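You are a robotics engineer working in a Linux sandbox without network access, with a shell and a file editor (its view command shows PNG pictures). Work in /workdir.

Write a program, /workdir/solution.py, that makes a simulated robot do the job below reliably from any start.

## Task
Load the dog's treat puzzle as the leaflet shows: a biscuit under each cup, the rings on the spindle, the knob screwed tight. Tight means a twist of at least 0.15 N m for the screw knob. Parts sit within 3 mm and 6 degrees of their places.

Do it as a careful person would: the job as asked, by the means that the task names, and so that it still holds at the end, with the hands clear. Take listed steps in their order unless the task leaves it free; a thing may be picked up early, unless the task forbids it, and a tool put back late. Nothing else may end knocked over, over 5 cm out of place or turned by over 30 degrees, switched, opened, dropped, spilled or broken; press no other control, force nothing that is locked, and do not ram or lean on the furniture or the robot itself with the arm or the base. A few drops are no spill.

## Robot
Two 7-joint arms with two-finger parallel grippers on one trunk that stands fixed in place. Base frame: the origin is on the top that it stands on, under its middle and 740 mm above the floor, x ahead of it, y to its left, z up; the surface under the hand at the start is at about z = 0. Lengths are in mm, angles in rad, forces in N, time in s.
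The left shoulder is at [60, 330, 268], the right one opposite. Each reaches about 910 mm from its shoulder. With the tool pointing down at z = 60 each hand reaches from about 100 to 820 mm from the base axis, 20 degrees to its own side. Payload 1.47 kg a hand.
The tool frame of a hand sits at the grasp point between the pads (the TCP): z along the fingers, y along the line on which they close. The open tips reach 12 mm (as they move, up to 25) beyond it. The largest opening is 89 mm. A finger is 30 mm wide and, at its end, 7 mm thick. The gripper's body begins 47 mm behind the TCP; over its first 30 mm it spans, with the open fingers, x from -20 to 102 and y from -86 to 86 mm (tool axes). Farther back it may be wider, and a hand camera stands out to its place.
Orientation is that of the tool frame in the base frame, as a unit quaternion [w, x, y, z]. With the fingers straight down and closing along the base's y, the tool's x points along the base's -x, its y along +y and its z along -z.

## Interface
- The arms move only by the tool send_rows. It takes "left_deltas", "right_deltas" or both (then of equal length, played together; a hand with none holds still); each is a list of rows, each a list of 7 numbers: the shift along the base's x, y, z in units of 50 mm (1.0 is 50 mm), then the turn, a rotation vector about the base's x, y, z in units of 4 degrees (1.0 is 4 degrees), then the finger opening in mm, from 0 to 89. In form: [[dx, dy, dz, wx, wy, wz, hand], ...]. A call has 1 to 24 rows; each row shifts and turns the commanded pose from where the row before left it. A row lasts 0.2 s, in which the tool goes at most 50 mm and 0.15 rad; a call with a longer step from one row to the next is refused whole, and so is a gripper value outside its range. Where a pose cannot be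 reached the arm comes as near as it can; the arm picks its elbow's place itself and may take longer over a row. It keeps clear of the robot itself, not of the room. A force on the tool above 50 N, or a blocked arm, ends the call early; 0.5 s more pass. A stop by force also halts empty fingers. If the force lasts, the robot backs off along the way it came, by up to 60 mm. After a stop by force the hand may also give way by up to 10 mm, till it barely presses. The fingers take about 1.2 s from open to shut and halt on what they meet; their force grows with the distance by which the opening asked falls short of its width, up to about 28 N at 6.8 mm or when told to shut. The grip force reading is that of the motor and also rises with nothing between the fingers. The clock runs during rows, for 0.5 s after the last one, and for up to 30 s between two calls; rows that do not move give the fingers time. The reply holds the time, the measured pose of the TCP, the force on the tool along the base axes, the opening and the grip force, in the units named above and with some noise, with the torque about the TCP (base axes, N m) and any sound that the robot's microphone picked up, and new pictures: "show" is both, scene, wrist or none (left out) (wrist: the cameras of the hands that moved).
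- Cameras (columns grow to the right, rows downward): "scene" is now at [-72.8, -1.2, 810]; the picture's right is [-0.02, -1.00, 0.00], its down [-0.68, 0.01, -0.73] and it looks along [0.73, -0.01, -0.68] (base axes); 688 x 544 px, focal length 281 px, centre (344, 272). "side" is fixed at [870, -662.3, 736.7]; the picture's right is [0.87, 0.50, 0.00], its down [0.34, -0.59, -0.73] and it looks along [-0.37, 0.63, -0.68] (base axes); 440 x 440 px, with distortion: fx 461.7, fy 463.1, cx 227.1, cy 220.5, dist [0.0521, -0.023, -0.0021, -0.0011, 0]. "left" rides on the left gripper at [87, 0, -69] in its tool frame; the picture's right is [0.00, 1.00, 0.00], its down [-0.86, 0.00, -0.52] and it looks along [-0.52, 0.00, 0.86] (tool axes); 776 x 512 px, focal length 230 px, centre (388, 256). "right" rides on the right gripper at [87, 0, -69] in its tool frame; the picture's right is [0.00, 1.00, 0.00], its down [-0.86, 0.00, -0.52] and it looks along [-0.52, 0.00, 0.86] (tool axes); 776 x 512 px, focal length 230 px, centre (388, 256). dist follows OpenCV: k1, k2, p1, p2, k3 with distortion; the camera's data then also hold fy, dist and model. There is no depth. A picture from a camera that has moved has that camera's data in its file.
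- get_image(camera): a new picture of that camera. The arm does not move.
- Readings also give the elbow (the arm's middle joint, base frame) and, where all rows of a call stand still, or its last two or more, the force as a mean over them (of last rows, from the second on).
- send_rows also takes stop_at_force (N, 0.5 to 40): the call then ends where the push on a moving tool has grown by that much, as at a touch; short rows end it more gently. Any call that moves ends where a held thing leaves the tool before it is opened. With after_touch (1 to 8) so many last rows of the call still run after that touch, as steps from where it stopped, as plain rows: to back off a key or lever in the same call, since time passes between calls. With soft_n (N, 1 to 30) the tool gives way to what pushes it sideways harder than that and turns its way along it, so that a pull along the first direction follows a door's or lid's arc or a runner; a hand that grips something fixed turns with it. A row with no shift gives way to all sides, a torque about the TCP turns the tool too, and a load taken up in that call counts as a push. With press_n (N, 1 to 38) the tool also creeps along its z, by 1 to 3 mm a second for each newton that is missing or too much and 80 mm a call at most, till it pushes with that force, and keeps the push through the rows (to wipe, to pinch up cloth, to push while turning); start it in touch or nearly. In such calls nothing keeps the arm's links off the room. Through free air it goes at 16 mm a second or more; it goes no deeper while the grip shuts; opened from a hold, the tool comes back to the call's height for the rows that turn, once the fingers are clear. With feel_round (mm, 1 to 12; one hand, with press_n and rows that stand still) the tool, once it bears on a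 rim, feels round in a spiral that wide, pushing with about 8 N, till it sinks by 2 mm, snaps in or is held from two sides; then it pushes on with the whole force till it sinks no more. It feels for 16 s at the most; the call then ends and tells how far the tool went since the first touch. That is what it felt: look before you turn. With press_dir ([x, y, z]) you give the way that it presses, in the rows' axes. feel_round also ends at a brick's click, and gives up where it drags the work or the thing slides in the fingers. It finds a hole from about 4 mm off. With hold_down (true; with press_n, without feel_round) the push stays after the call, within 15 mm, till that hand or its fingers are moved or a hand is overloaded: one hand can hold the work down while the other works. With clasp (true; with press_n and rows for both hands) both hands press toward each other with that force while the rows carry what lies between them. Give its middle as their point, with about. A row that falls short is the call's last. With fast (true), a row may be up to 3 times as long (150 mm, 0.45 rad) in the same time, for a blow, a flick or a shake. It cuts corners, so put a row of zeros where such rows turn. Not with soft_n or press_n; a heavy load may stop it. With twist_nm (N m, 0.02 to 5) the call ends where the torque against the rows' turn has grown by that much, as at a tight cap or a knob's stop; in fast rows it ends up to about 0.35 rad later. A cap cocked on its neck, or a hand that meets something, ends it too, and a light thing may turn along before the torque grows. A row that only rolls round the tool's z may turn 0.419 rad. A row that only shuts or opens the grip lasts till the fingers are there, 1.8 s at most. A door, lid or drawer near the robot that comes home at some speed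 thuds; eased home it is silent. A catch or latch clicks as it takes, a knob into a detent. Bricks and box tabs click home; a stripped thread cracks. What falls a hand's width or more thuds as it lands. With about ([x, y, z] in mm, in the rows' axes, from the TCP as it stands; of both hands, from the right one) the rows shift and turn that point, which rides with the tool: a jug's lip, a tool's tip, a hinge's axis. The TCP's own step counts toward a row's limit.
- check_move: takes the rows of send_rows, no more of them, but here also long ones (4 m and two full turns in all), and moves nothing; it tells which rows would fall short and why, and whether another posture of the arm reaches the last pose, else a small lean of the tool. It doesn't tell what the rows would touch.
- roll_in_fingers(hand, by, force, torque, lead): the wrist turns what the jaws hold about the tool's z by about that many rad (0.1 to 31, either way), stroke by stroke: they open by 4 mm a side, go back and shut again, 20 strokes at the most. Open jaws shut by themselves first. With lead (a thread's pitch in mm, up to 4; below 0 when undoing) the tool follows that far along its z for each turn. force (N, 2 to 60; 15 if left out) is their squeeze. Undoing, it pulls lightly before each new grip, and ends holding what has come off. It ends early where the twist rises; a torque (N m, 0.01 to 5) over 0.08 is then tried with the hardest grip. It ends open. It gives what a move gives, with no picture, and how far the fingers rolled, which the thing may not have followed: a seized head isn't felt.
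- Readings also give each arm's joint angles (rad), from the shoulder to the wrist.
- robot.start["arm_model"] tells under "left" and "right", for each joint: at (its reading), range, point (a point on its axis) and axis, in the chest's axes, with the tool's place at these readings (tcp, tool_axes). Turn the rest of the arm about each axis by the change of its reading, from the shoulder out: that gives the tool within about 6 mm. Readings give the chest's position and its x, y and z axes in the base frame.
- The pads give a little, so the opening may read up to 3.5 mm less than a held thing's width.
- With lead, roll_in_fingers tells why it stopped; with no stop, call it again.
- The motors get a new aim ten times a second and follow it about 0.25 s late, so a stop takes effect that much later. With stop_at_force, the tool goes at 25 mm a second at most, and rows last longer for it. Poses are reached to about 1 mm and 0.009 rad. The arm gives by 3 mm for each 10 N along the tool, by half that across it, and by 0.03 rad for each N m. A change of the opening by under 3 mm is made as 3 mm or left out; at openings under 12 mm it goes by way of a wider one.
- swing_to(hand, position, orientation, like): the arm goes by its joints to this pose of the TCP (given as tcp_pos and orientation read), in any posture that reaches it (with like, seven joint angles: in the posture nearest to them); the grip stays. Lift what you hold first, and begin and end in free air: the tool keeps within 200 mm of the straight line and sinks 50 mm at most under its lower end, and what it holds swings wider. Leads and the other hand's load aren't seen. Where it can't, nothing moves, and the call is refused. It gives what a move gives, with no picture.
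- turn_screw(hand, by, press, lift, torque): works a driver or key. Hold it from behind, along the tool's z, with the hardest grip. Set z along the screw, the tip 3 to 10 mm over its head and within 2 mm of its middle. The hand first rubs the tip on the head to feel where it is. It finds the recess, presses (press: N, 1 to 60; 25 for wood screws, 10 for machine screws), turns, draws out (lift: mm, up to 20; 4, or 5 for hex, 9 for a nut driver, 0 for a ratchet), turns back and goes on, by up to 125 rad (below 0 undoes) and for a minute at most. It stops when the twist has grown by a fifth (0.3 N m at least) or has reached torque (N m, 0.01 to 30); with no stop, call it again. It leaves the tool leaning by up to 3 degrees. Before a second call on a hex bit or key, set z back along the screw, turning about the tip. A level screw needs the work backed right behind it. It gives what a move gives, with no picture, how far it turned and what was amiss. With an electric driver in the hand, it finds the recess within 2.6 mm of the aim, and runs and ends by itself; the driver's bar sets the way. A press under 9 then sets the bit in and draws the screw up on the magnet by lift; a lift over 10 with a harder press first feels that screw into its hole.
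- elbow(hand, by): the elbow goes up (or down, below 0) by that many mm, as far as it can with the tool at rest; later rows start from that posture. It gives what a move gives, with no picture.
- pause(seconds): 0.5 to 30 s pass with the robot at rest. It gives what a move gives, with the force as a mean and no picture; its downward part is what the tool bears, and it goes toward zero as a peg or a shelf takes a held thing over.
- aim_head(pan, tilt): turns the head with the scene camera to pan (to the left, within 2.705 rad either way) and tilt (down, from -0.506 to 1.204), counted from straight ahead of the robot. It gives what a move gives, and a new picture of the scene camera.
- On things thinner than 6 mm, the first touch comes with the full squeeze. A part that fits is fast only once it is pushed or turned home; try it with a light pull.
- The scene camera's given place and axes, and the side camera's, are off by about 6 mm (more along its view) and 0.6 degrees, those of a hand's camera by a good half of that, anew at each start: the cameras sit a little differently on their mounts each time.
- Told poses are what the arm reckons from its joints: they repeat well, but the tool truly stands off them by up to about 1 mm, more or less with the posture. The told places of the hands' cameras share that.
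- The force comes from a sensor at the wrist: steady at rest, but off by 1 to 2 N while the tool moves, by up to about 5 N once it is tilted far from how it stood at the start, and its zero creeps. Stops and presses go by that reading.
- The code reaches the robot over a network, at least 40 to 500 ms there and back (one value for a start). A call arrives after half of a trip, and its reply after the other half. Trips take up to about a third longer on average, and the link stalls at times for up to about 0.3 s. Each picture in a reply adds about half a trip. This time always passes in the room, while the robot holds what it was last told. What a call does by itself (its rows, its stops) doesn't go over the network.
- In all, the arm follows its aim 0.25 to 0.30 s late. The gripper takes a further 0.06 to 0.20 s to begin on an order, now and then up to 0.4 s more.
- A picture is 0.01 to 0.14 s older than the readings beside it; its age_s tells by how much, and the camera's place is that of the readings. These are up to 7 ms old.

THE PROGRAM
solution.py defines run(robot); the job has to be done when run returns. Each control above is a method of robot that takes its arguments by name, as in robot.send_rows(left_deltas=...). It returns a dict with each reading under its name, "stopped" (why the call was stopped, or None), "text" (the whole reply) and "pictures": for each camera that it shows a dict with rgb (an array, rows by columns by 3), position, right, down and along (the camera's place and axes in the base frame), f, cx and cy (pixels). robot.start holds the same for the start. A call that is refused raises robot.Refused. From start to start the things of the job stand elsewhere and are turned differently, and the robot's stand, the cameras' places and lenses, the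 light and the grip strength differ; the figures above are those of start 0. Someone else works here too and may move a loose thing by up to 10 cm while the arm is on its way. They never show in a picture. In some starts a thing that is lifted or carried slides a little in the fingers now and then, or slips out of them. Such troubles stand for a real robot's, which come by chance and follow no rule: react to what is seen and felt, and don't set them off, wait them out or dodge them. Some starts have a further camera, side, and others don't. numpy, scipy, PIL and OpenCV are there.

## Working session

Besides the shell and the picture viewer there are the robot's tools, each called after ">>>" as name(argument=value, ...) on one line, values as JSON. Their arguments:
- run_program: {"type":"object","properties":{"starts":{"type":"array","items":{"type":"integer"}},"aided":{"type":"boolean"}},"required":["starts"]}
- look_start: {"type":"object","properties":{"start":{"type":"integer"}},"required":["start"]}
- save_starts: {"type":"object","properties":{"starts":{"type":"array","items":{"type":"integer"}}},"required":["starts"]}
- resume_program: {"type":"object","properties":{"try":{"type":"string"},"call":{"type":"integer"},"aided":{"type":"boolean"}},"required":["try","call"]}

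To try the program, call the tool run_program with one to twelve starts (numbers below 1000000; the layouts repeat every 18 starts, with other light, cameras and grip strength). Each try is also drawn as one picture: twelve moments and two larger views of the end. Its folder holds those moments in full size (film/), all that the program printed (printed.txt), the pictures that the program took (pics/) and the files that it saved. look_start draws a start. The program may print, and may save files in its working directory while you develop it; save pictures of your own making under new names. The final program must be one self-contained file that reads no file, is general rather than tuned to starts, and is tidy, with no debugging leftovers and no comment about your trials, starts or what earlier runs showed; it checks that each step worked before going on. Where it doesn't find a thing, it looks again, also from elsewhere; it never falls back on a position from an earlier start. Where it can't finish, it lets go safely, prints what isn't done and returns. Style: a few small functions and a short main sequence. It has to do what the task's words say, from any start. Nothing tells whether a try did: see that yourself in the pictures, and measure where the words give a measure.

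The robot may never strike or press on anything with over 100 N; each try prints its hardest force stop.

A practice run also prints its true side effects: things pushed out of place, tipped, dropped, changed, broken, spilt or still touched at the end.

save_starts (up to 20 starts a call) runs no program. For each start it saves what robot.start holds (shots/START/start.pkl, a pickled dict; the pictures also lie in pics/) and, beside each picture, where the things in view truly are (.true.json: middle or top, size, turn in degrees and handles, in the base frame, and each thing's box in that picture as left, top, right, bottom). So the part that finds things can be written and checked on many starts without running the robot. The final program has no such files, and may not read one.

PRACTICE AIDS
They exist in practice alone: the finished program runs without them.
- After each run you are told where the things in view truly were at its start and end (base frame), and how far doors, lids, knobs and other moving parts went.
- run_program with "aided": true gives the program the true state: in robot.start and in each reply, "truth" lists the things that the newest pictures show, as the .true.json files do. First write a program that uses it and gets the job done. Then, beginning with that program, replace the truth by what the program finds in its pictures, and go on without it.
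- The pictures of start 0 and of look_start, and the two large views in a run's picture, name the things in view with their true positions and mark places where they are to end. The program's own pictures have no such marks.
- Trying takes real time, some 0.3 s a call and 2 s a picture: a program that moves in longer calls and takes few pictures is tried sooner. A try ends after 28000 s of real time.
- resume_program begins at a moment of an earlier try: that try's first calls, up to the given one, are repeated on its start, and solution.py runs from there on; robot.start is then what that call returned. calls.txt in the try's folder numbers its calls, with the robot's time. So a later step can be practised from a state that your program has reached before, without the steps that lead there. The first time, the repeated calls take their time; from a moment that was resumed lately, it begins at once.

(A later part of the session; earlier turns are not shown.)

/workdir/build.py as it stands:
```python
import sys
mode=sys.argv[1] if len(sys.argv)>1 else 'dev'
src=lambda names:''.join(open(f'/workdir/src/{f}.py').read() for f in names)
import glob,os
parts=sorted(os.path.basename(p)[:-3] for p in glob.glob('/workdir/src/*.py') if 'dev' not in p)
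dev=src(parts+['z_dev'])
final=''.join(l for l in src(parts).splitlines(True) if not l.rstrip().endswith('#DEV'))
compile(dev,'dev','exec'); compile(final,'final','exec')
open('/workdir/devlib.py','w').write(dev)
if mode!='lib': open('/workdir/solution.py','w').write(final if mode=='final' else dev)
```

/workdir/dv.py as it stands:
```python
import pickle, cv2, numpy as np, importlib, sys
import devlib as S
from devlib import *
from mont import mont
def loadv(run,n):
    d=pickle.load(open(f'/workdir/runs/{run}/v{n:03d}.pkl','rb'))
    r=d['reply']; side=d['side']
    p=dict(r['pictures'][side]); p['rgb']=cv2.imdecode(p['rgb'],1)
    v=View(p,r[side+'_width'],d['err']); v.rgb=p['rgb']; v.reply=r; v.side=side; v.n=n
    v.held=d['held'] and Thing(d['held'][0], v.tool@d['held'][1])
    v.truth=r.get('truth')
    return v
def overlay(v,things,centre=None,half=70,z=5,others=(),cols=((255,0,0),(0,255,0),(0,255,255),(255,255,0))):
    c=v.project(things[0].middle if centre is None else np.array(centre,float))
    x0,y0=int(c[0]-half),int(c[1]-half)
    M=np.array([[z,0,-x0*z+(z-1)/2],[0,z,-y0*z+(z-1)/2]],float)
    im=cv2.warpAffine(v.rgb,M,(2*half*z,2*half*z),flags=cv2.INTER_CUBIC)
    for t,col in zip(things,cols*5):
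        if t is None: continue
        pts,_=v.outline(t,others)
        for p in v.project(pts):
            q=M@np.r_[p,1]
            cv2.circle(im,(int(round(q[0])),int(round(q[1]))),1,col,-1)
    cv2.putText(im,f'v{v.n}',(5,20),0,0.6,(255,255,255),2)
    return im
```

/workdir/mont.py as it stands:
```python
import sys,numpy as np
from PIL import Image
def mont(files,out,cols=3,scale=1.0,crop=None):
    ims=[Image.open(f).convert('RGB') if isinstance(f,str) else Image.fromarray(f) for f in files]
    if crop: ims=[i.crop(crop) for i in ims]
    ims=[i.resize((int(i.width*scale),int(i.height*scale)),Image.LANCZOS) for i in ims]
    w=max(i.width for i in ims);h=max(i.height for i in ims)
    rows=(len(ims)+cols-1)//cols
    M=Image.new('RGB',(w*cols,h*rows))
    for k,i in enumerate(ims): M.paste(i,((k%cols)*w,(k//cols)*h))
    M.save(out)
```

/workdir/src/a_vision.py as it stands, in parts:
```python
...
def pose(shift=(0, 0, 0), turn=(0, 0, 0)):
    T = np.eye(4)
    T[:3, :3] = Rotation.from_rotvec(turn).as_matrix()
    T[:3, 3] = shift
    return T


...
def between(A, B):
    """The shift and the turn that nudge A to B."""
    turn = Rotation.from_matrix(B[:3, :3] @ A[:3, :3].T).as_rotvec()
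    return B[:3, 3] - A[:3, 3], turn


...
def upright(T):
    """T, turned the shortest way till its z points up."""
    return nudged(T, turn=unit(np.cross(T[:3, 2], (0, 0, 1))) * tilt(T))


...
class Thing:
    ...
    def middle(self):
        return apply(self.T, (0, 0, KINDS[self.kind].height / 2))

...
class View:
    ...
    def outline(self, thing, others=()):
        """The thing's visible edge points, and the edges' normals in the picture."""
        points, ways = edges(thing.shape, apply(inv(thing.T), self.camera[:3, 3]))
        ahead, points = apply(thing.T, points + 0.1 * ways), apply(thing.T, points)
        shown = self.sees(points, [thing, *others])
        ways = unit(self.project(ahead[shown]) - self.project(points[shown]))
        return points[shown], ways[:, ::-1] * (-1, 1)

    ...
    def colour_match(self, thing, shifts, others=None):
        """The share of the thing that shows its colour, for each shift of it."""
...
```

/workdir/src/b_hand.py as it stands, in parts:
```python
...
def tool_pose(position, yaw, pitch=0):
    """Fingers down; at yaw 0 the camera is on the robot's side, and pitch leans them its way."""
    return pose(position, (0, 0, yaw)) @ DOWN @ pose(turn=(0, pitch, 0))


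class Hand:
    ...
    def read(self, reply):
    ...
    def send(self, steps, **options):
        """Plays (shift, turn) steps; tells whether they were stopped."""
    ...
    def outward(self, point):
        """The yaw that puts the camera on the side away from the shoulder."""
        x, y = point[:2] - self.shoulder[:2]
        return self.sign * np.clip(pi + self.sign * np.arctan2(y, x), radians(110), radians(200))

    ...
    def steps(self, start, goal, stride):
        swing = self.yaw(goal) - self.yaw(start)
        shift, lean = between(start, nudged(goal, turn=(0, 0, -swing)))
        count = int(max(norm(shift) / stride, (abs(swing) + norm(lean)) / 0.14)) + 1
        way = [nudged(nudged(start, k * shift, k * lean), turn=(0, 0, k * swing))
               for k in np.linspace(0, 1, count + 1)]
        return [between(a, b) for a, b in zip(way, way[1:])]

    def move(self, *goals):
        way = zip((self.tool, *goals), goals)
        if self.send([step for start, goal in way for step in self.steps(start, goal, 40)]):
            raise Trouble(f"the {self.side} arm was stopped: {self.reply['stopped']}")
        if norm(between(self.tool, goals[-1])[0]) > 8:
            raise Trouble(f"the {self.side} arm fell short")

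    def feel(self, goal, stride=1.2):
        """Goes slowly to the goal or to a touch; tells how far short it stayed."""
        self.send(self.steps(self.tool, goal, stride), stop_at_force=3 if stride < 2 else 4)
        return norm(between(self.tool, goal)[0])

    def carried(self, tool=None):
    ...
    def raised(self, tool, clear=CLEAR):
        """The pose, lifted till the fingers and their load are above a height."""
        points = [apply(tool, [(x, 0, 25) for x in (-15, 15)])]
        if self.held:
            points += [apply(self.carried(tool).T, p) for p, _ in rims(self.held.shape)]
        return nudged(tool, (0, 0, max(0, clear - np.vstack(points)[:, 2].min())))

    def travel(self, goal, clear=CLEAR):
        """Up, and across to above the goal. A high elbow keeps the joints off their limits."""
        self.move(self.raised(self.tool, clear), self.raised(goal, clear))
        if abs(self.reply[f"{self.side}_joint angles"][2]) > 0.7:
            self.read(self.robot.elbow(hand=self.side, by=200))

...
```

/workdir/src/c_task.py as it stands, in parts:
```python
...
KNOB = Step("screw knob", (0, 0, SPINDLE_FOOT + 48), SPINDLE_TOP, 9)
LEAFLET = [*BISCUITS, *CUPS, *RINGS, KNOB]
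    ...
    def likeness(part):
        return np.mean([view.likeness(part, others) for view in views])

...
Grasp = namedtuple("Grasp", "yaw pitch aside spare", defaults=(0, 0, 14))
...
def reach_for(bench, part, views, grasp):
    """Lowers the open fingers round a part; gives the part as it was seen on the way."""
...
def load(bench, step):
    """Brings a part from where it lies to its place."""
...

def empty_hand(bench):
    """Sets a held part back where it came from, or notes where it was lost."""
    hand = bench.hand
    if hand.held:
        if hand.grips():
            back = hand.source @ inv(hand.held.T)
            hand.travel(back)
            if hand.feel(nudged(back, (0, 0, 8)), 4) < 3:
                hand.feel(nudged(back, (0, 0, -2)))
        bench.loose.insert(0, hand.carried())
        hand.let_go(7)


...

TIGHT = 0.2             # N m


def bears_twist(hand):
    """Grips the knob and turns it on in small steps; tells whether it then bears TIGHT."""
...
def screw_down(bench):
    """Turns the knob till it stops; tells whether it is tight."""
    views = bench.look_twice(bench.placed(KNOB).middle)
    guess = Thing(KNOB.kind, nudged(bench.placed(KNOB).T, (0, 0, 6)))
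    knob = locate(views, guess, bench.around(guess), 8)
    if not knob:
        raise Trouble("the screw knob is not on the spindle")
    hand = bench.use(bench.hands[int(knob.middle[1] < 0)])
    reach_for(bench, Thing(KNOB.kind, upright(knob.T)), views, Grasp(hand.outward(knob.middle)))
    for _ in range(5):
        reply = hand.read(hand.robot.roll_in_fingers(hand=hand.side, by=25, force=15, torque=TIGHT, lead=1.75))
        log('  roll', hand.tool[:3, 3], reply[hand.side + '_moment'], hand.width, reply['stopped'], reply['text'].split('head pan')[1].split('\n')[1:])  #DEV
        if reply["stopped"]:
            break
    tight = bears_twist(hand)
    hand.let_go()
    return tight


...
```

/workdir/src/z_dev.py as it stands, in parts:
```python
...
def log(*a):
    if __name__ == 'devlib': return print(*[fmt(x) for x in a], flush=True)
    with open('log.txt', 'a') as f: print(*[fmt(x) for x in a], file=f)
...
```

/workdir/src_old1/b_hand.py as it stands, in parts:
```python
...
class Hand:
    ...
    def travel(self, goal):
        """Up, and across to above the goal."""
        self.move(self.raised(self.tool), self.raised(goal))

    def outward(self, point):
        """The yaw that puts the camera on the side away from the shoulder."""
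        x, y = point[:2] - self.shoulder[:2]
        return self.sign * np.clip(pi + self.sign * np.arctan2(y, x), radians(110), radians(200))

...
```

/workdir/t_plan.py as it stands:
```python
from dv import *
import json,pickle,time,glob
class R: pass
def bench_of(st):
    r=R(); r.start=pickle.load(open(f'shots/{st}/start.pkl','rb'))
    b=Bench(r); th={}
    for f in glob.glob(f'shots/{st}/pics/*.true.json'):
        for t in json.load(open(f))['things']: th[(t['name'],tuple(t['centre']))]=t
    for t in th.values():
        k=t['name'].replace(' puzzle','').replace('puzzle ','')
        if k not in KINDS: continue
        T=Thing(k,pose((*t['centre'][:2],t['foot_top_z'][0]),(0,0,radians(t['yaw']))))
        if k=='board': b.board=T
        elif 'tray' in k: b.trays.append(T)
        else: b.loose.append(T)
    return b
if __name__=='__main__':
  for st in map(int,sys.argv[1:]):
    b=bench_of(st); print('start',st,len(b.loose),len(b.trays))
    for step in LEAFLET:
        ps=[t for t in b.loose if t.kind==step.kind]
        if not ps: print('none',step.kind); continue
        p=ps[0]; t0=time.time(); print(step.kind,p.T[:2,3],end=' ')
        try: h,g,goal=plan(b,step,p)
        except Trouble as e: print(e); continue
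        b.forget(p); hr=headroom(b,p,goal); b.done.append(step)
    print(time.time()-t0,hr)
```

```bash
cd /workdir && python3 - <<'E'
import pickle,numpy as np
r=pickle.load(open('shots/12/start.pkl','rb'))
for s in ('left','right'):
    m=r['arm_model'][s]
    print(s,{k:(v if k!='joints' else [ (j['range']) for j in v]) for k,v in m.items()} if isinstance(m,dict) else m)
E
for s in 0 5 6 11 35; do grep -B6 -A3 TROUBLE runs/017_start$s/log.txt | cut -c1-180; echo; done
```

```text
left {'at': [0.07365, 0.0836, 0.40335, 1.89351, -0.03613, 1.17112, -2.6522], 'range': [[-3.05433, 3.05433], [-2.02458, 2.05949], [-3.05433, 3.05433], [-0.05236, 3.15905], [-3.05433, 3.05433], [-1.65806, 3.10669], [-3.05433, 3.05433]], 'point': [[60.0, 330.0, 0.0], [60.0, 330.0, 0.0], [84.4, 328.2, 292.0], [130.9, 304.1, 288.0], [437.2, 143.9, 226.1], [437.2, 143.9, 226.1], [504.3, 108.2, 129.2]], 'axis': [[0.0, 0.0, -1.0], [0.0737, 0.9973, 0.0], [-0.0833, 0.0062, -0.9965], [0.4579, 0.8884, -0.0328], [-0.813, 0.4334, 0.3889], [0.4706, 0.8824, 0.0005], [-0.0005, -0.0003, 1.0]], 'slides': [False, False, False, False, False, False, False], 'tcp': [504.4, 108.2, -20.6], 'tool_axes': [[-1.0, 0.0004, -0.0005], [0.0004, 1.0, 0.0003], [0.0005, 0.0003, -1.0]]}
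right {'at': [1.06867, -0.59184, -0.42499, 2.20383, -0.23283, 1.49069, -2.41309], 'range': [[-3.05433, 3.05433], [-2.02458, 2.05949], [-3.05433, 3.05433], [-0.05236, 3.15905], [-3.05433, 3.05433], [-1.65806, 3.10669], [-3.05433, 3.05433]], 'point': [[60.0, -330.0, 0.0], [60.0, -330.0, 0.0], [-18.7, -473.3, 243.2], [19.4, -448.9, 269.9], [290.6, -230.9, 317.3], [290.6, -230.9, 317.3], [347.2, -180.4, 220.2]], 'axis': [[0.0, 0.0, 1.0], [-0.8765, 0.4813, 0.0], [-0.2686, -0.4891, 0.8299], [-0.6339, 0.7384, 0.23], [0.7437, 0.6636, -0.081], [-0.6658, 0.7461, 0.0001], [-0.0008, -0.0005, -1.0]], 'slides': [False, False, False, False, False, False, False], 'tcp': [347.1, -180.4, 70.4], 'tool_axes': [[-1.0, 0.0, 0.0008], [0.0, 1.0, -0.0005], [-0.0008, -0.0005, -1.0]]}
  check [-0.29 -0.02 0.53] 0.91
STEP marrow biscuit (-98 -42 20.60) 0 t 160.70 j1 (0.40 0.65)
   locate (v27 v28) marrow biscuit [545.55 -369.39 3.93] moved [0.31 0.19 -0.01] tilt 0.56 like (0.78 0.78) TRUE [-0.64 0.38 0.07] tilt 0
   tray v27 treat tray [500.70 -357.40 0.00] 0.00 0.92
  plan 0.18 right [145.00 0.00] (0.00 14.00) gap 14.78
  pre v29 [545.66 -369.39 3.88] [-0.01 -0.00 -0.01] like 0.00 TRUE [-14.66 48.39 0.12] tilt 0
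TROUBLE the marrow biscuit is not where it was [545.94 -369.90 65.49]
   TRUTH marrow biscuit (390.00 -113.00 31.00) 175.00 0
   TRUTH marrow biscuit (515.00 -427.00 14.00) 106.00 0
   TRUTH marrow biscuit (531.00 -321.00 14.00) 107.00 0

   cand v10 ring biscuit [515.24 -284.65 3.44] 0.80 TRUE [-0.24 0.65 0.56] tilt 0
STEP marrow biscuit (-98 42 20.60) 0 t 76.40 j1 (0.47 0.71)
   locate (v11 v12) marrow biscuit [587.13 -249.04 4.60] moved [-0.16 0.04 0.91] tilt 0.64 like (0.77 0.75) TRUE [-0.24 1.06 -0.60] tilt 0
   tray v11 treat tray [548.00 -324.00 0.00] 0.00 0.95
  plan 0.25 right [230.00 0.00] (0.00 14.00) gap 14.59
  pre v13 [587.29 -249.07 4.62] [0.00 -0.00 0.03] like 0.00 TRUE [-0.29 -48.93 -0.62] tilt 0
TROUBLE the marrow biscuit is not where it was [586.91 -248.77 66.73]
   TRUTH marrow biscuit (589.00 -398.00 14.00) 91.00 0
   TRUTH marrow biscuit (588.00 -348.00 14.00) 91.00 0
   TRUTH marrow biscuit (587.00 -298.00 14.00) 91.00 0

   locate (v39 v40) marrow biscuit [507.61 51.91 21.52] moved [0.22 -0.02 0.79] tilt 0.54 like (0.70 0.64) TRUE [-1.52 -0.89 -0.52] tilt 0
  check [0.13 -0.04 0.79] 0.54
STEP red cup (-98 42 20.60) 0 t 253.60 j1 (0.17 0.76)
   locate (v41 v42) red cup [500.67 174.29 3.50] moved [-1.46 0.14 -0.12] tilt 1.46 like (0.76 0.75) TRUE [-0.88 -0.86 0.51] tilt 0
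   tray v41 parts tray [540.50 273.40 0.00] 0.50 0.70
  plan 0.10 left [180.00 0.00] (0.00 14.00) gap 16.27
TROUBLE something is in the way of the red cup [499.63 177.77 84.77]
   TRUTH red puzzle cup (500.00 174.00 28.00) 90.00 0
   board v43 [477.07 -50.57 0.10] [0.09 0.04 -0.33] like 0.78
   locate (v43 v44) red cup [438.63 -161.44 19.53] moved [-8.17 -8.61 -1.02] tilt 7.71 like (0.12 0.15) TRUE [59.11 333.15 -15.31] tilt 0

  check [-0.06 0.28 0.81] 0.57
STEP red cup (-98 42 20.60) 0 t 250.20 j1 (0.48 0.67)
   locate (v41 v42) red cup [500.29 126.18 2.25] moved [0.40 0.57 -1.15] tilt 1.18 like (0.76 0.76) TRUE [0.71 0.33 1.76] tilt 0
   tray v41 parts tray [538.10 225.40 0.00] -0.50 0.72
  plan 0.08 left [135.00 0.00] (0.00 14.00) gap 17.76
  pre v43 [500.26 126.59 1.97] [-0.02 -0.03 -0.08] like 0.03 TRUE [29.74 8.39 2.03] tilt 0
TROUBLE the red cup is not where it was [499.39 126.59 85.05]
   TRUTH red puzzle cup (530.00 135.00 28.00) 88.00 0
   board v44 [486.86 -106.20 -0.52] [0.09 0.01 0.50] like 0.78
   locate (v44 v45) red cup [422.87 -198.11 20.19] moved [-11.20 0.76 0.24] tilt 18.73 like (0.20 0.15) TRUE [101.41 327.95 -14.92] tilt 0

   held v64 [-4.51 -0.01 -4.68] [-0.08 -13.72 0.30] like 0.61 0.75 w 19.80 23.20 TRUE [-2.82 0.49 -1.94] tilt 0
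   board v64 [550.02 -65.13 -0.08] [0.01 0.01 -0.03] like 0.70
   off [-4.57 6.88 -53.61] [-9.44 -9.98 0.31]
   held v65 [-0.00 0.08 -0.50] [-0.02 -0.42 -0.05] like 0.75 0.75 w 19.80 22.80 TRUE [-3.06 0.47 0.50] tilt 14
   board v65 [549.86 -64.78 0.11] [0.00 -0.01 -0.13] like 0.08
   board v65 [546.54 -66.53 0.01] [-0.00 -0.00 -0.78] like 0.26
TROUBLE the puzzle board is not where it was [639.63 -100.66 88.66]
   TRUTH blue puzzle cup (646.00 -107.00 56.00) 72.00 14
   stop stopped in row 4 (left hand): the force on the tool changed by as much as was asked; the c [490.06 318.08 63.48] (1.40 0.10 1.10)
   board v66 [550.14 -65.51 0.25] [0.04 0.03 0.03] like 0.76
```

```bash
cd /workdir && cat > t_a.py <<'E'
from dv import *
ims=[loadv('017_start35',n).rgb for n in (64,65)]
mont(ims,'view/a.png',cols=2,scale=1.0)
E
python3 t_a.py; sed -n 352,364p runs/017_start12/calls.txt; grep -h "squeeze" runs/017_start*/log.txt | awk '$2>44{printf "%s/%s/%s  ",$2,$3,$4} END{print ""}';  grep -c felt runs/017_start*/log.txt | tr '\n' ' '; grep -h "   held" runs/017_start*/log.txt | awk '{gsub(/[][]/,""); if ($3*$3+$4*$4+$5*$5>2.25 || $6*$6+$7*$7+$8*$8>16) print}' | cut -c1-150
```

```text
352 726.0 s send_rows
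353 729.1 s send_rows
354 730.3 s send_rows
355 731.2 s send_rows
356 732.6 s send_rows
357 737.5 s send_rows
358 804.2 s roll_in_fingers
359 839.2 s roll_in_fingers
360 840.7 s send_rows
361 842.0 s send_rows
362 843.4 s send_rows
363 844.7 s send_rows
364 846.0 s send_rows
46.60/48.80/6.10  46.60/48.40/4.90  46.60/48.80/6.20  46.60/48.30/5.20  46.60/48.00/4.00  46.60/48.80/5.40  46.60/48.10/1.90  45.50/47.50/3.70  46.60/48.80/3.50  46.60/47.50/3.40  46.00/47.10/4.50  46.60/48.30/6.20  46.60/47.60/3.70  46.60/48.80/7.80  47.47/49.10/4.30  46.60/48.70/6.30  46.60/48.70/5.70  46.60/48.00/3.60  46.60/48.70/5.80  46.60/48.60/7.40  47.33/49.00/4.70  46.60/47.90/3.10  45.90/47.50/4.60  46.60/47.70/3.50  46.60/49.10/5.10  46.60/48.30/3.40  46.00/48.30/5.70  46.60/48.80/5.00  46.60/48.80/6.20  46.60/48.10/3.80  
runs/017_start0/log.txt:1 runs/017_start10/log.txt:2 runs/017_start11/log.txt:1 runs/017_start12/log.txt:2 runs/017_start16/log.txt:3 runs/017_start2/log.txt:0 runs/017_start22/log.txt:0 runs/017_start25/log.txt:0 runs/017_start35/log.txt:2 runs/017_start5/log.txt:0 runs/017_start6/log.txt:2 runs/017_start8/log.txt:2    held v55 -0.02 -0.28 -1.91 0.15 -0.74 0.04 like 0.54 0.54 w 19.60 22.20 TRUE -0.64 -0.32 -0.45 tilt 0
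   held v78 -0.04 -0.10 -1.57 -0.18 -1.05 -0.47 like 0.63 0.63 w 20.00 22.00 TRUE -3.68 0.93 -0.02 tilt 0
   held v42 -0.01 0.13 -1.97 0.05 -1.23 0.01 like 0.70 0.70 w 20.00 18.90 TRUE 0.91 -0.57 -0.09 tilt 1
   held v58 -0.01 0.38 -1.60 -0.22 -1.45 -0.27 like 0.66 0.66 w 19.60 18.70 TRUE -0.10 -0.11 -0.29 tilt 0
   held v60 3.33 0.07 4.50 -0.27 6.89 -1.40 like 0.47 0.68 w 19.60 19.30 TRUE 1.89 -0.88 3.74 tilt 7
   held v67 -0.02 0.20 -1.72 -0.17 -1.13 0.04 like 0.69 0.69 w 19.60 22.60 TRUE -1.80 2.23 -0.56 tilt 0
   held v59 -0.01 -0.04 -1.57 -0.11 -0.70 -0.73 like 0.68 0.68 w 19.60 18.80 TRUE -0.12 1.43 0.11 tilt 1
   held v81 -0.01 -0.08 2.86 -0.06 -0.16 -0.01 like 0.87 0.87 w 47.50 2.90 TRUE -0.16 1.89 1.49 tilt 0
   held v14 -0.00 0.15 -1.62 0.06 -0.75 0.01 like 0.44 0.44 w 20.10 3.60 TRUE -1.63 -1.25 -1.00 tilt 0
   held v22 -0.01 0.25 -1.50 0.09 0.27 -0.00 like 0.33 0.33 w 19.80 3.90 TRUE -2.58 -0.61 -0.15 tilt 0
   held v30 -0.01 0.29 -2.19 0.10 -0.04 0.01 like 0.36 0.36 w 19.80 6.70 TRUE -2.39 -0.46 -1.67 tilt 0
   held v38 -0.01 0.21 -2.53 0.11 0.01 0.00 like 0.35 0.35 w 19.80 5.60 TRUE -1.66 -0.95 -1.50 tilt 1
   held v54 -0.03 -0.12 -1.63 -0.14 -1.02 0.12 like 0.61 0.61 w 20.10 22.60 TRUE -2.98 1.66 -0.14 tilt 0
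   held v101 -1.22 -0.18 -0.93 -0.09 -11.59 -0.23 like 0.42 0.63 w 49.80 11.70 TRUE -0.55 2.37 -2.08 tilt 10
   held v44 -0.03 0.11 -2.41 -0.03 -1.86 -0.01 like 0.63 0.63 w 19.60 23.00 TRUE 0.55 0.40 -0.08 tilt 0
   held v42 -0.02 0.16 -2.78 0.04 -1.12 0.01 like 0.66 0.66 w 19.50 22.50 TRUE 1.31 -0.74 -1.23 tilt 1
   held v58 -0.02 0.55 -1.97 -0.07 -1.41 -0.56 like 0.65 0.65 w 19.50 22.60 TRUE 1.13 0.38 -0.62 tilt 1
   held v65 -0.03 0.33 -1.70 0.03 -0.97 -0.28 like 0.63 0.63 w 19.50 22.00 TRUE -0.73 2.06 -0.31 tilt 0
   held v69 -0.01 -0.05 -1.53 -0.01 -0.89 -0.30 like 0.67 0.67 w 19.90 22.90 TRUE -3.93 1.42 -1.84 tilt 0
   held v43 0.03 -0.04 4.04 -0.13 0.10 0.01 like 0.45 0.45 w 20.10 22.20 TRUE 1.41 -0.48 0.44 tilt 0
   held v64 -4.51 -0.01 -4.68 -0.08 -13.72 0.30 like 0.61 0.75 w 19.80 23.20 TRUE -2.82 0.49 -1.94 tilt 0
   held v53 0.03 -0.25 1.70 0.00 1.43 -0.00 like 0.50 0.50 w 19.50 22.70 TRUE -0.24 0.03 -1.87 tilt 0
   held v50 -0.02 0.05 -2.10 -0.20 -1.32 -0.07 like 0.63 0.63 w 19.60 16.80 TRUE -0.89 1.30 -1.02 tilt 0
   held v65 -0.02 -0.08 -2.13 0.25 -2.52 -0.29 like 0.57 0.57 w 19.60 17.00 TRUE -1.59 0.74 -0.27 tilt 0
   held v90 -2.01 -0.24 -1.15 -0.37 -19.80 -1.03 like 0.34 0.66 w 48.80 6.00 TRUE -0.12 1.18 -2.48 tilt 19
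   held v50 -0.02 -0.02 -1.64 -0.15 -1.31 -0.08 like 0.67 0.67 w 19.60 22.30 TRUE -1.84 0.26 0.16 tilt 0
   held v57 -0.02 0.15 -1.99 -0.09 -0.98 0.67 like 0.67 0.67 w 19.60 22.60 TRUE -0.83 1.05 -0.20 tilt 1
   held v64 -0.03 -0.01 -1.62 -0.19 -1.58 0.43 like 0.68 0.68 w 19.60 22.50 TRUE -3.09 1.84 -0.61 tilt 0
```

View /workdir/view/a.png

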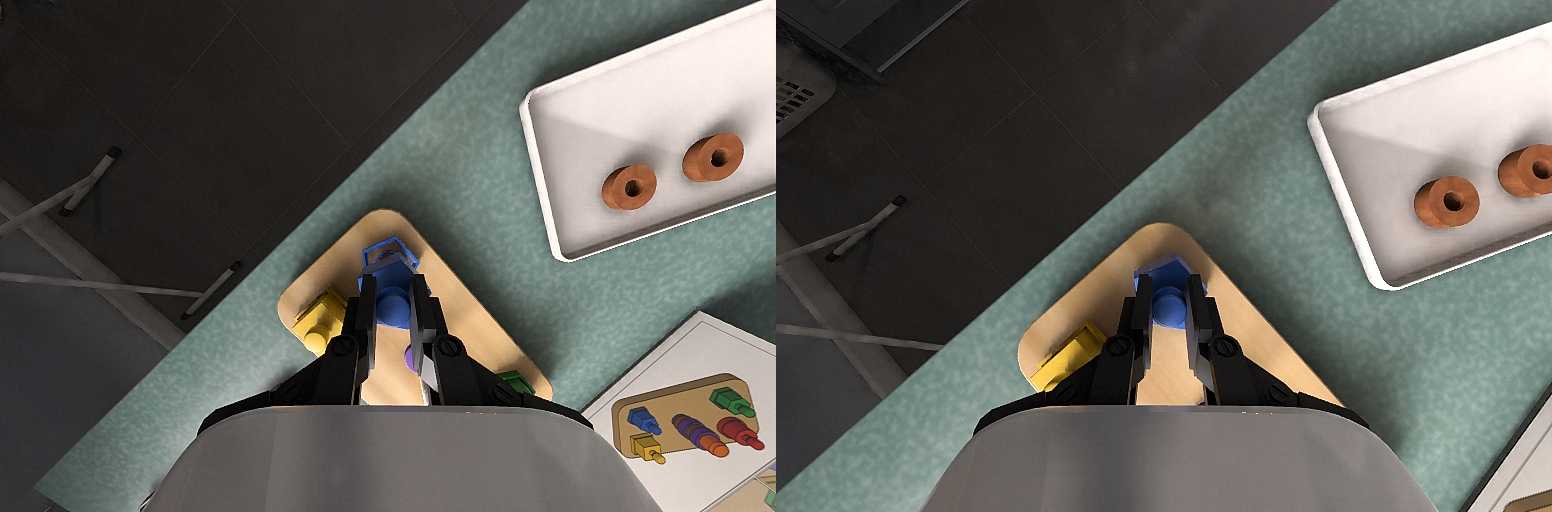

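```bash
cd /workdir && cp solution.py sol_017.py && cat > solution.py <<'E'
import numpy as np
def show(tag, r):
    print(tag, r['clock'], r['right_tcp_pos'], np.round(r['right_joint angles'],2).tolist(), r['right_elbow'], r['right_width'], r['stopped'], r['text'].split('head pan')[1].split('\n')[1:])
def run(robot):
    show('start', robot.start)
    for by in (1.5, 1.5, 1.5, 2.5, 2.5, 5, 5):
        show(f'roll {by}', robot.roll_in_fingers(hand='right', by=by, force=15, torque=0.2, lead=1.75))
    show('elbow', robot.elbow(hand='right', by=200))
    for by in (5, 5):
        show(f'roll {by}', robot.roll_in_fingers(hand='right', by=by, force=15, torque=0.2, lead=1.75))
        show('elbow', robot.elbow(hand='right', by=200))
E
```

```text
(no output)
```

>>> resume_program(try="017_start12", call=357, aided=true)

```text
start 12: the program ran to its end; ended at 921 s after 12 calls; force stops 0; side effects: none; picture: runs/018_start12/film.png
truly, at the start (base frame, mm): puzzle board middle [543.0, -84.0, 46.0], turned 21.0 degrees; marrow biscuit middle [593.0, -481.0, 14.0], turned 79.0 degrees; red puzzle cup middle [511.0, 125.0, 28.0], turned 91.0 degrees; marrow biscuit middle [603.0, -432.0, 14.0], turned 79.0 degrees; yellow puzzle cup middle [510.0, 190.0, 28.0], turned 111.0 degrees; marrow biscuit middle [612.0, -383.0, 14.0], turned 79.0 degrees; green puzzle cup middle [510.0, 255.0, 28.0], turned 76.0 degrees; marrow biscuit middle [622.0, -334.0, 14.0], turned 79.0 degrees; blue puzzle cup middle [507.0, 319.0, 28.0], turned 116.0 degrees; ring biscuit middle [529.0, -433.0, 10.0], turned 79.0 degrees; chew ring middle [587.0, 136.0, 10.0], turned 91.0 degrees; ring biscuit middle [544.0, -355.0, 10.0], turned 79.0 degrees; chew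 ring middle [586.0, 218.0, 10.0], turned 91.0 degrees; screw knob middle [585.0, 304.0, 18.0], turned 91.0 degrees; leaflet middle [253.0, -143.0, 133.0], turned 91.0 degrees; parts tray middle [550.0, 223.0, 7.0], turned 91.0 degrees
truly, at the end (base frame, mm): puzzle board middle [542.0, -84.0, 46.0], turned 21.0 degrees; marrow biscuit middle [436.0, -80.0, 31.0], turned 115.0 degrees; red puzzle cup middle [436.0, -80.0, 45.0], turned 82.0 degrees; marrow biscuit middle [466.0, -159.0, 31.0], turned 115.0 degrees; yellow puzzle cup middle [619.0, -10.0, 45.0], turned 112.0 degrees; marrow biscuit middle [648.0, -88.0, 31.0], turned 110.0 degrees; green puzzle cup middle [465.0, -158.0, 45.0], turned 21.0 degrees; marrow biscuit middle [619.0, -10.0, 31.0], turned 70.0 degrees; blue puzzle cup middle [646.0, -87.0, 45.0], turned 93.0 degrees; ring biscuit middle [542.0, -84.0, 57.0], turned 116.0 degrees; chew ring middle [542.0, -84.0, 45.0], turned 97.0 degrees; ring biscuit middle [543.0, -84.0, 33.0], turned 116.0 degrees; chew ring middle [542.0, -84.0, 69.0], turned 61.0 degrees; screw knob middle [542.0, -84.0, 91.0], turned 167.0 degrees; leaflet middle [253.0, -143.0, 133.0], turned 91.0 degrees; parts tray middle [550.0, 223.0, 7.0], turned 91.0 degrees
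truly, parts that move: iron heat dial turns from 0 (shut) to 270 (open) degrees: 0 at the start, 0 to 0 on the way, 0 at the end
start 737.5 [543.3, -83.1, 110.4] [0.7, 0.39, -0.25, 1.9, 0.13, 0.87, -0.09] [189.0, -239.1, 519.9] 50.4 None []
roll 1.5 745.6 [542.3, -84.4, 110.6] [0.77, 0.39, -0.34, 1.9, 0.17, 0.88, 1.38] [184.9, -231.9, 519.9] 54.0 None ['fingers rolled: 1.501', 'strokes: 2']
roll 1.5 753.4 [541.2, -84.2, 110.0] [0.92, 0.41, -0.49, 1.91, 0.25, 0.88, 2.83] [177.1, -218.0, 518.0] 54.0 None ['fingers rolled: 1.501', 'strokes: 2']
roll 1.5 775.7 [541.6, -83.3, 110.2] [0.8, 0.4, -0.36, 1.91, 0.18, 0.87, 2.29] [183.0, -228.9, 519.9] 54.0 None ['fingers rolled: 1.501', 'strokes: 2']
roll 2.5 792.4 [541.9, -83.2, 109.6] [0.88, 0.41, -0.45, 1.9, 0.23, 0.88, 2.64] [179.9, -220.0, 518.1] 54.0 None ['fingers rolled: 2.496', 'strokes: 2']
roll 2.5 808.7 [541.4, -83.7, 109.1] [0.95, 0.42, -0.52, 1.91, 0.27, 0.88, 2.99] [176.2, -213.8, 516.0] 54.0 None ['fingers rolled: 2.496', 'strokes: 2']
roll 5 838.6 [541.6, -83.6, 107.6] [0.78, 0.4, -0.34, 1.91, 0.18, 0.86, 1.75] [184.8, -230.1, 519.1] 54.0 None ['fingers rolled: 4.992', 'strokes: 3']
roll 5 868.1 [541.0, -83.8, 106.6] [0.54, 0.38, -0.08, 1.92, 0.05, 0.85, 0.55] [196.2, -252.9, 521.2] 54.0 None ['fingers rolled: 4.992', 'strokes: 3']
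elbow 869.1 [541.0, -83.8, 106.6] [0.54, 0.38, -0.08, 1.92, 0.05, 0.85, 0.55] [196.2, -252.9, 521.2] 54.0 None []
roll 5 889.5 [541.7, -83.5, 105.3] [0.87, 0.42, -0.44, 1.9, 0.24, 0.88, 2.26] [182.2, -219.9, 515.9] 54.0 None ['fingers rolled: 4.992', 'strokes: 3']
elbow 890.5 [541.7, -83.5, 105.3] [0.87, 0.42, -0.44, 1.9, 0.24, 0.88, 2.26] [182.2, -219.9, 515.9] 54.0 None []
roll 5 919.6 [541.5, -83.6, 104.0] [0.64, 0.39, -0.19, 1.91, 0.11, 0.86, 1.06] [193.1, -242.0, 519.1] 54.0 None ['fingers rolled: 4.992', 'strokes: 3']
elbow 920.6 [541.5, -83.6, 104.0] [0.64, 0.39, -0.19, 1.91, 0.11, 0.86, 1.06] [193.1, -242.0, 519.1] 54.0 None []
```

```bash
cd /workdir && cat > ed.py <<'E'
def sub(f,a,b,n=1):
    s=open(f).read(); assert s.count(a)>=1,(f,a); assert n!=1 or s.count(a)==1,(f,a,s.count(a)); open(f,'w').write(s.replace(a,b))
A,B,C,Z='src/a_vision.py','src/b_hand.py','src/c_task.py','src/z_dev.py'
E
python3 - <<'E'
from ed import *
sub(C,'''    reach_for(bench, Thing(KNOB.kind, upright(knob.T)), views, Grasp(hand.outward(knob.middle)))
    for _ in range(5):
        reply = hand.read(hand.robot.roll_in_fingers(hand=hand.side, by=25, force=15, torque=TIGHT, lead=1.75))
        log('  roll', hand.tool[:3, 3], reply[hand.side + '_moment'], hand.width, reply['stopped'], reply['text'].split('head pan')[1].split('\\n')[1:])  #DEV
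        if reply["stopped"]:
            break
''','''    yaw = hand.outward(knob.middle)
    knob = reach_for(bench, Thing(KNOB.kind, upright(knob.T)), views, Grasp(yaw))
    for _ in range(20):
        hand.move(tool_pose((*knob.middle[:2], hand.tool[2, 3]), yaw + STROKE / 2))
        reply = hand.read(hand.robot.roll_in_fingers(
            hand=hand.side, by=STROKE, force=15, torque=TIGHT, lead=THREAD))
        hand.opening = hand.width
        log('  roll', reply['clock'], hand.tool[:3, 3], reply[hand.side + '_moment'][2], hand.width, np.array(reply[hand.side + '_joint angles']), reply[hand.side + '_elbow'][2], (reply['stopped'] or '')[:40], reply['text'].split('head pan')[1].split('\\n')[1:3])  #DEV
        if reply["stopped"]:
            break
''')
sub(C,'''TIGHT = 0.2             # N m
''','''TIGHT = 0.2             # N m
THREAD = 1.75           # the spindle's pitch
STROKE = 2.8            # longer ones near the wrist's limit, where the elbow starts to wander
''')
sub(B,'''        """Goes slowly to the goal or to a touch; tells how far short it stayed."""
        self.send(self.steps(self.tool, goal, stride), stop_at_force=3 if stride < 2 else 4)
        return norm(between(self.tool, goal)[0])
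''','''        """Goes slowly toward the goal; tells how far short of it a touch came, if any."""
        touched = self.send(self.steps(self.tool, goal, stride), stop_at_force=3 if stride < 2 else 4)
        return norm(between(self.tool, goal)[0]) if touched else 0
''')
sub(B,'''        """Up, and across to above the goal. A high elbow keeps the joints off their limits."""
        self.move(self.raised(self.tool, clear), self.raised(goal, clear))
        if abs(''','''        """Up, and across to above the goal."""
        self.move(self.raised(self.tool, clear), self.raised(goal, clear))
        self.lift_elbow()

    def lift_elbow(self):
        """A high elbow keeps the arm off the leaflet and its joints off their limits."""
        if abs(''')
sub(C,'''  #DEV
        empty_hand(bench)
''','''  #DEV
        bench.hand.lift_elbow()
        empty_hand(bench)
''')
E
python3 build.py lib; cat > t_a.py <<'E'
from dv import *
import re,glob
from t_plan import bench_of
import shutil
for n in (62,63,64,65):
    v=loadv('017_start35',n)
    board=Thing('board',pose((550,-65.1,0),(0,0,radians(-0.5))))
    others=[Thing(s.kind,board.T@pose(s.place)) for s in LEAFLET[:7]]+([v.held] if v.held else [])
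    print(n,len(v.outline(board,others)[0]),v.likeness(board,others),v.colour_match(board,np.zeros((1,3)),others))
E
python3 t_a.py;  grep -h "   board" runs/017_start*/log.txt | awk '{print $NF}' | sort -n | head -40 | tr '\n' ' '
```

```text
62 188 0.45496678595547924 [0.93]
63 0 0.0 [0.]
64 335 0.7389036034973036 [0.82]
65 82 0.09184563344316742 [0.12]
0.08 0.26 0.47 0.51 0.53 0.54 0.55 0.55 0.55 0.56 0.57 0.57 0.57 0.57 0.59 0.61 0.61 0.61 0.62 0.63 0.63 0.64 0.64 0.64 0.65 0.65 0.65 0.66 0.66 0.66 0.66 0.67 0.67 0.68 0.68 0.68 0.68 0.68 0.69 0.69 
```

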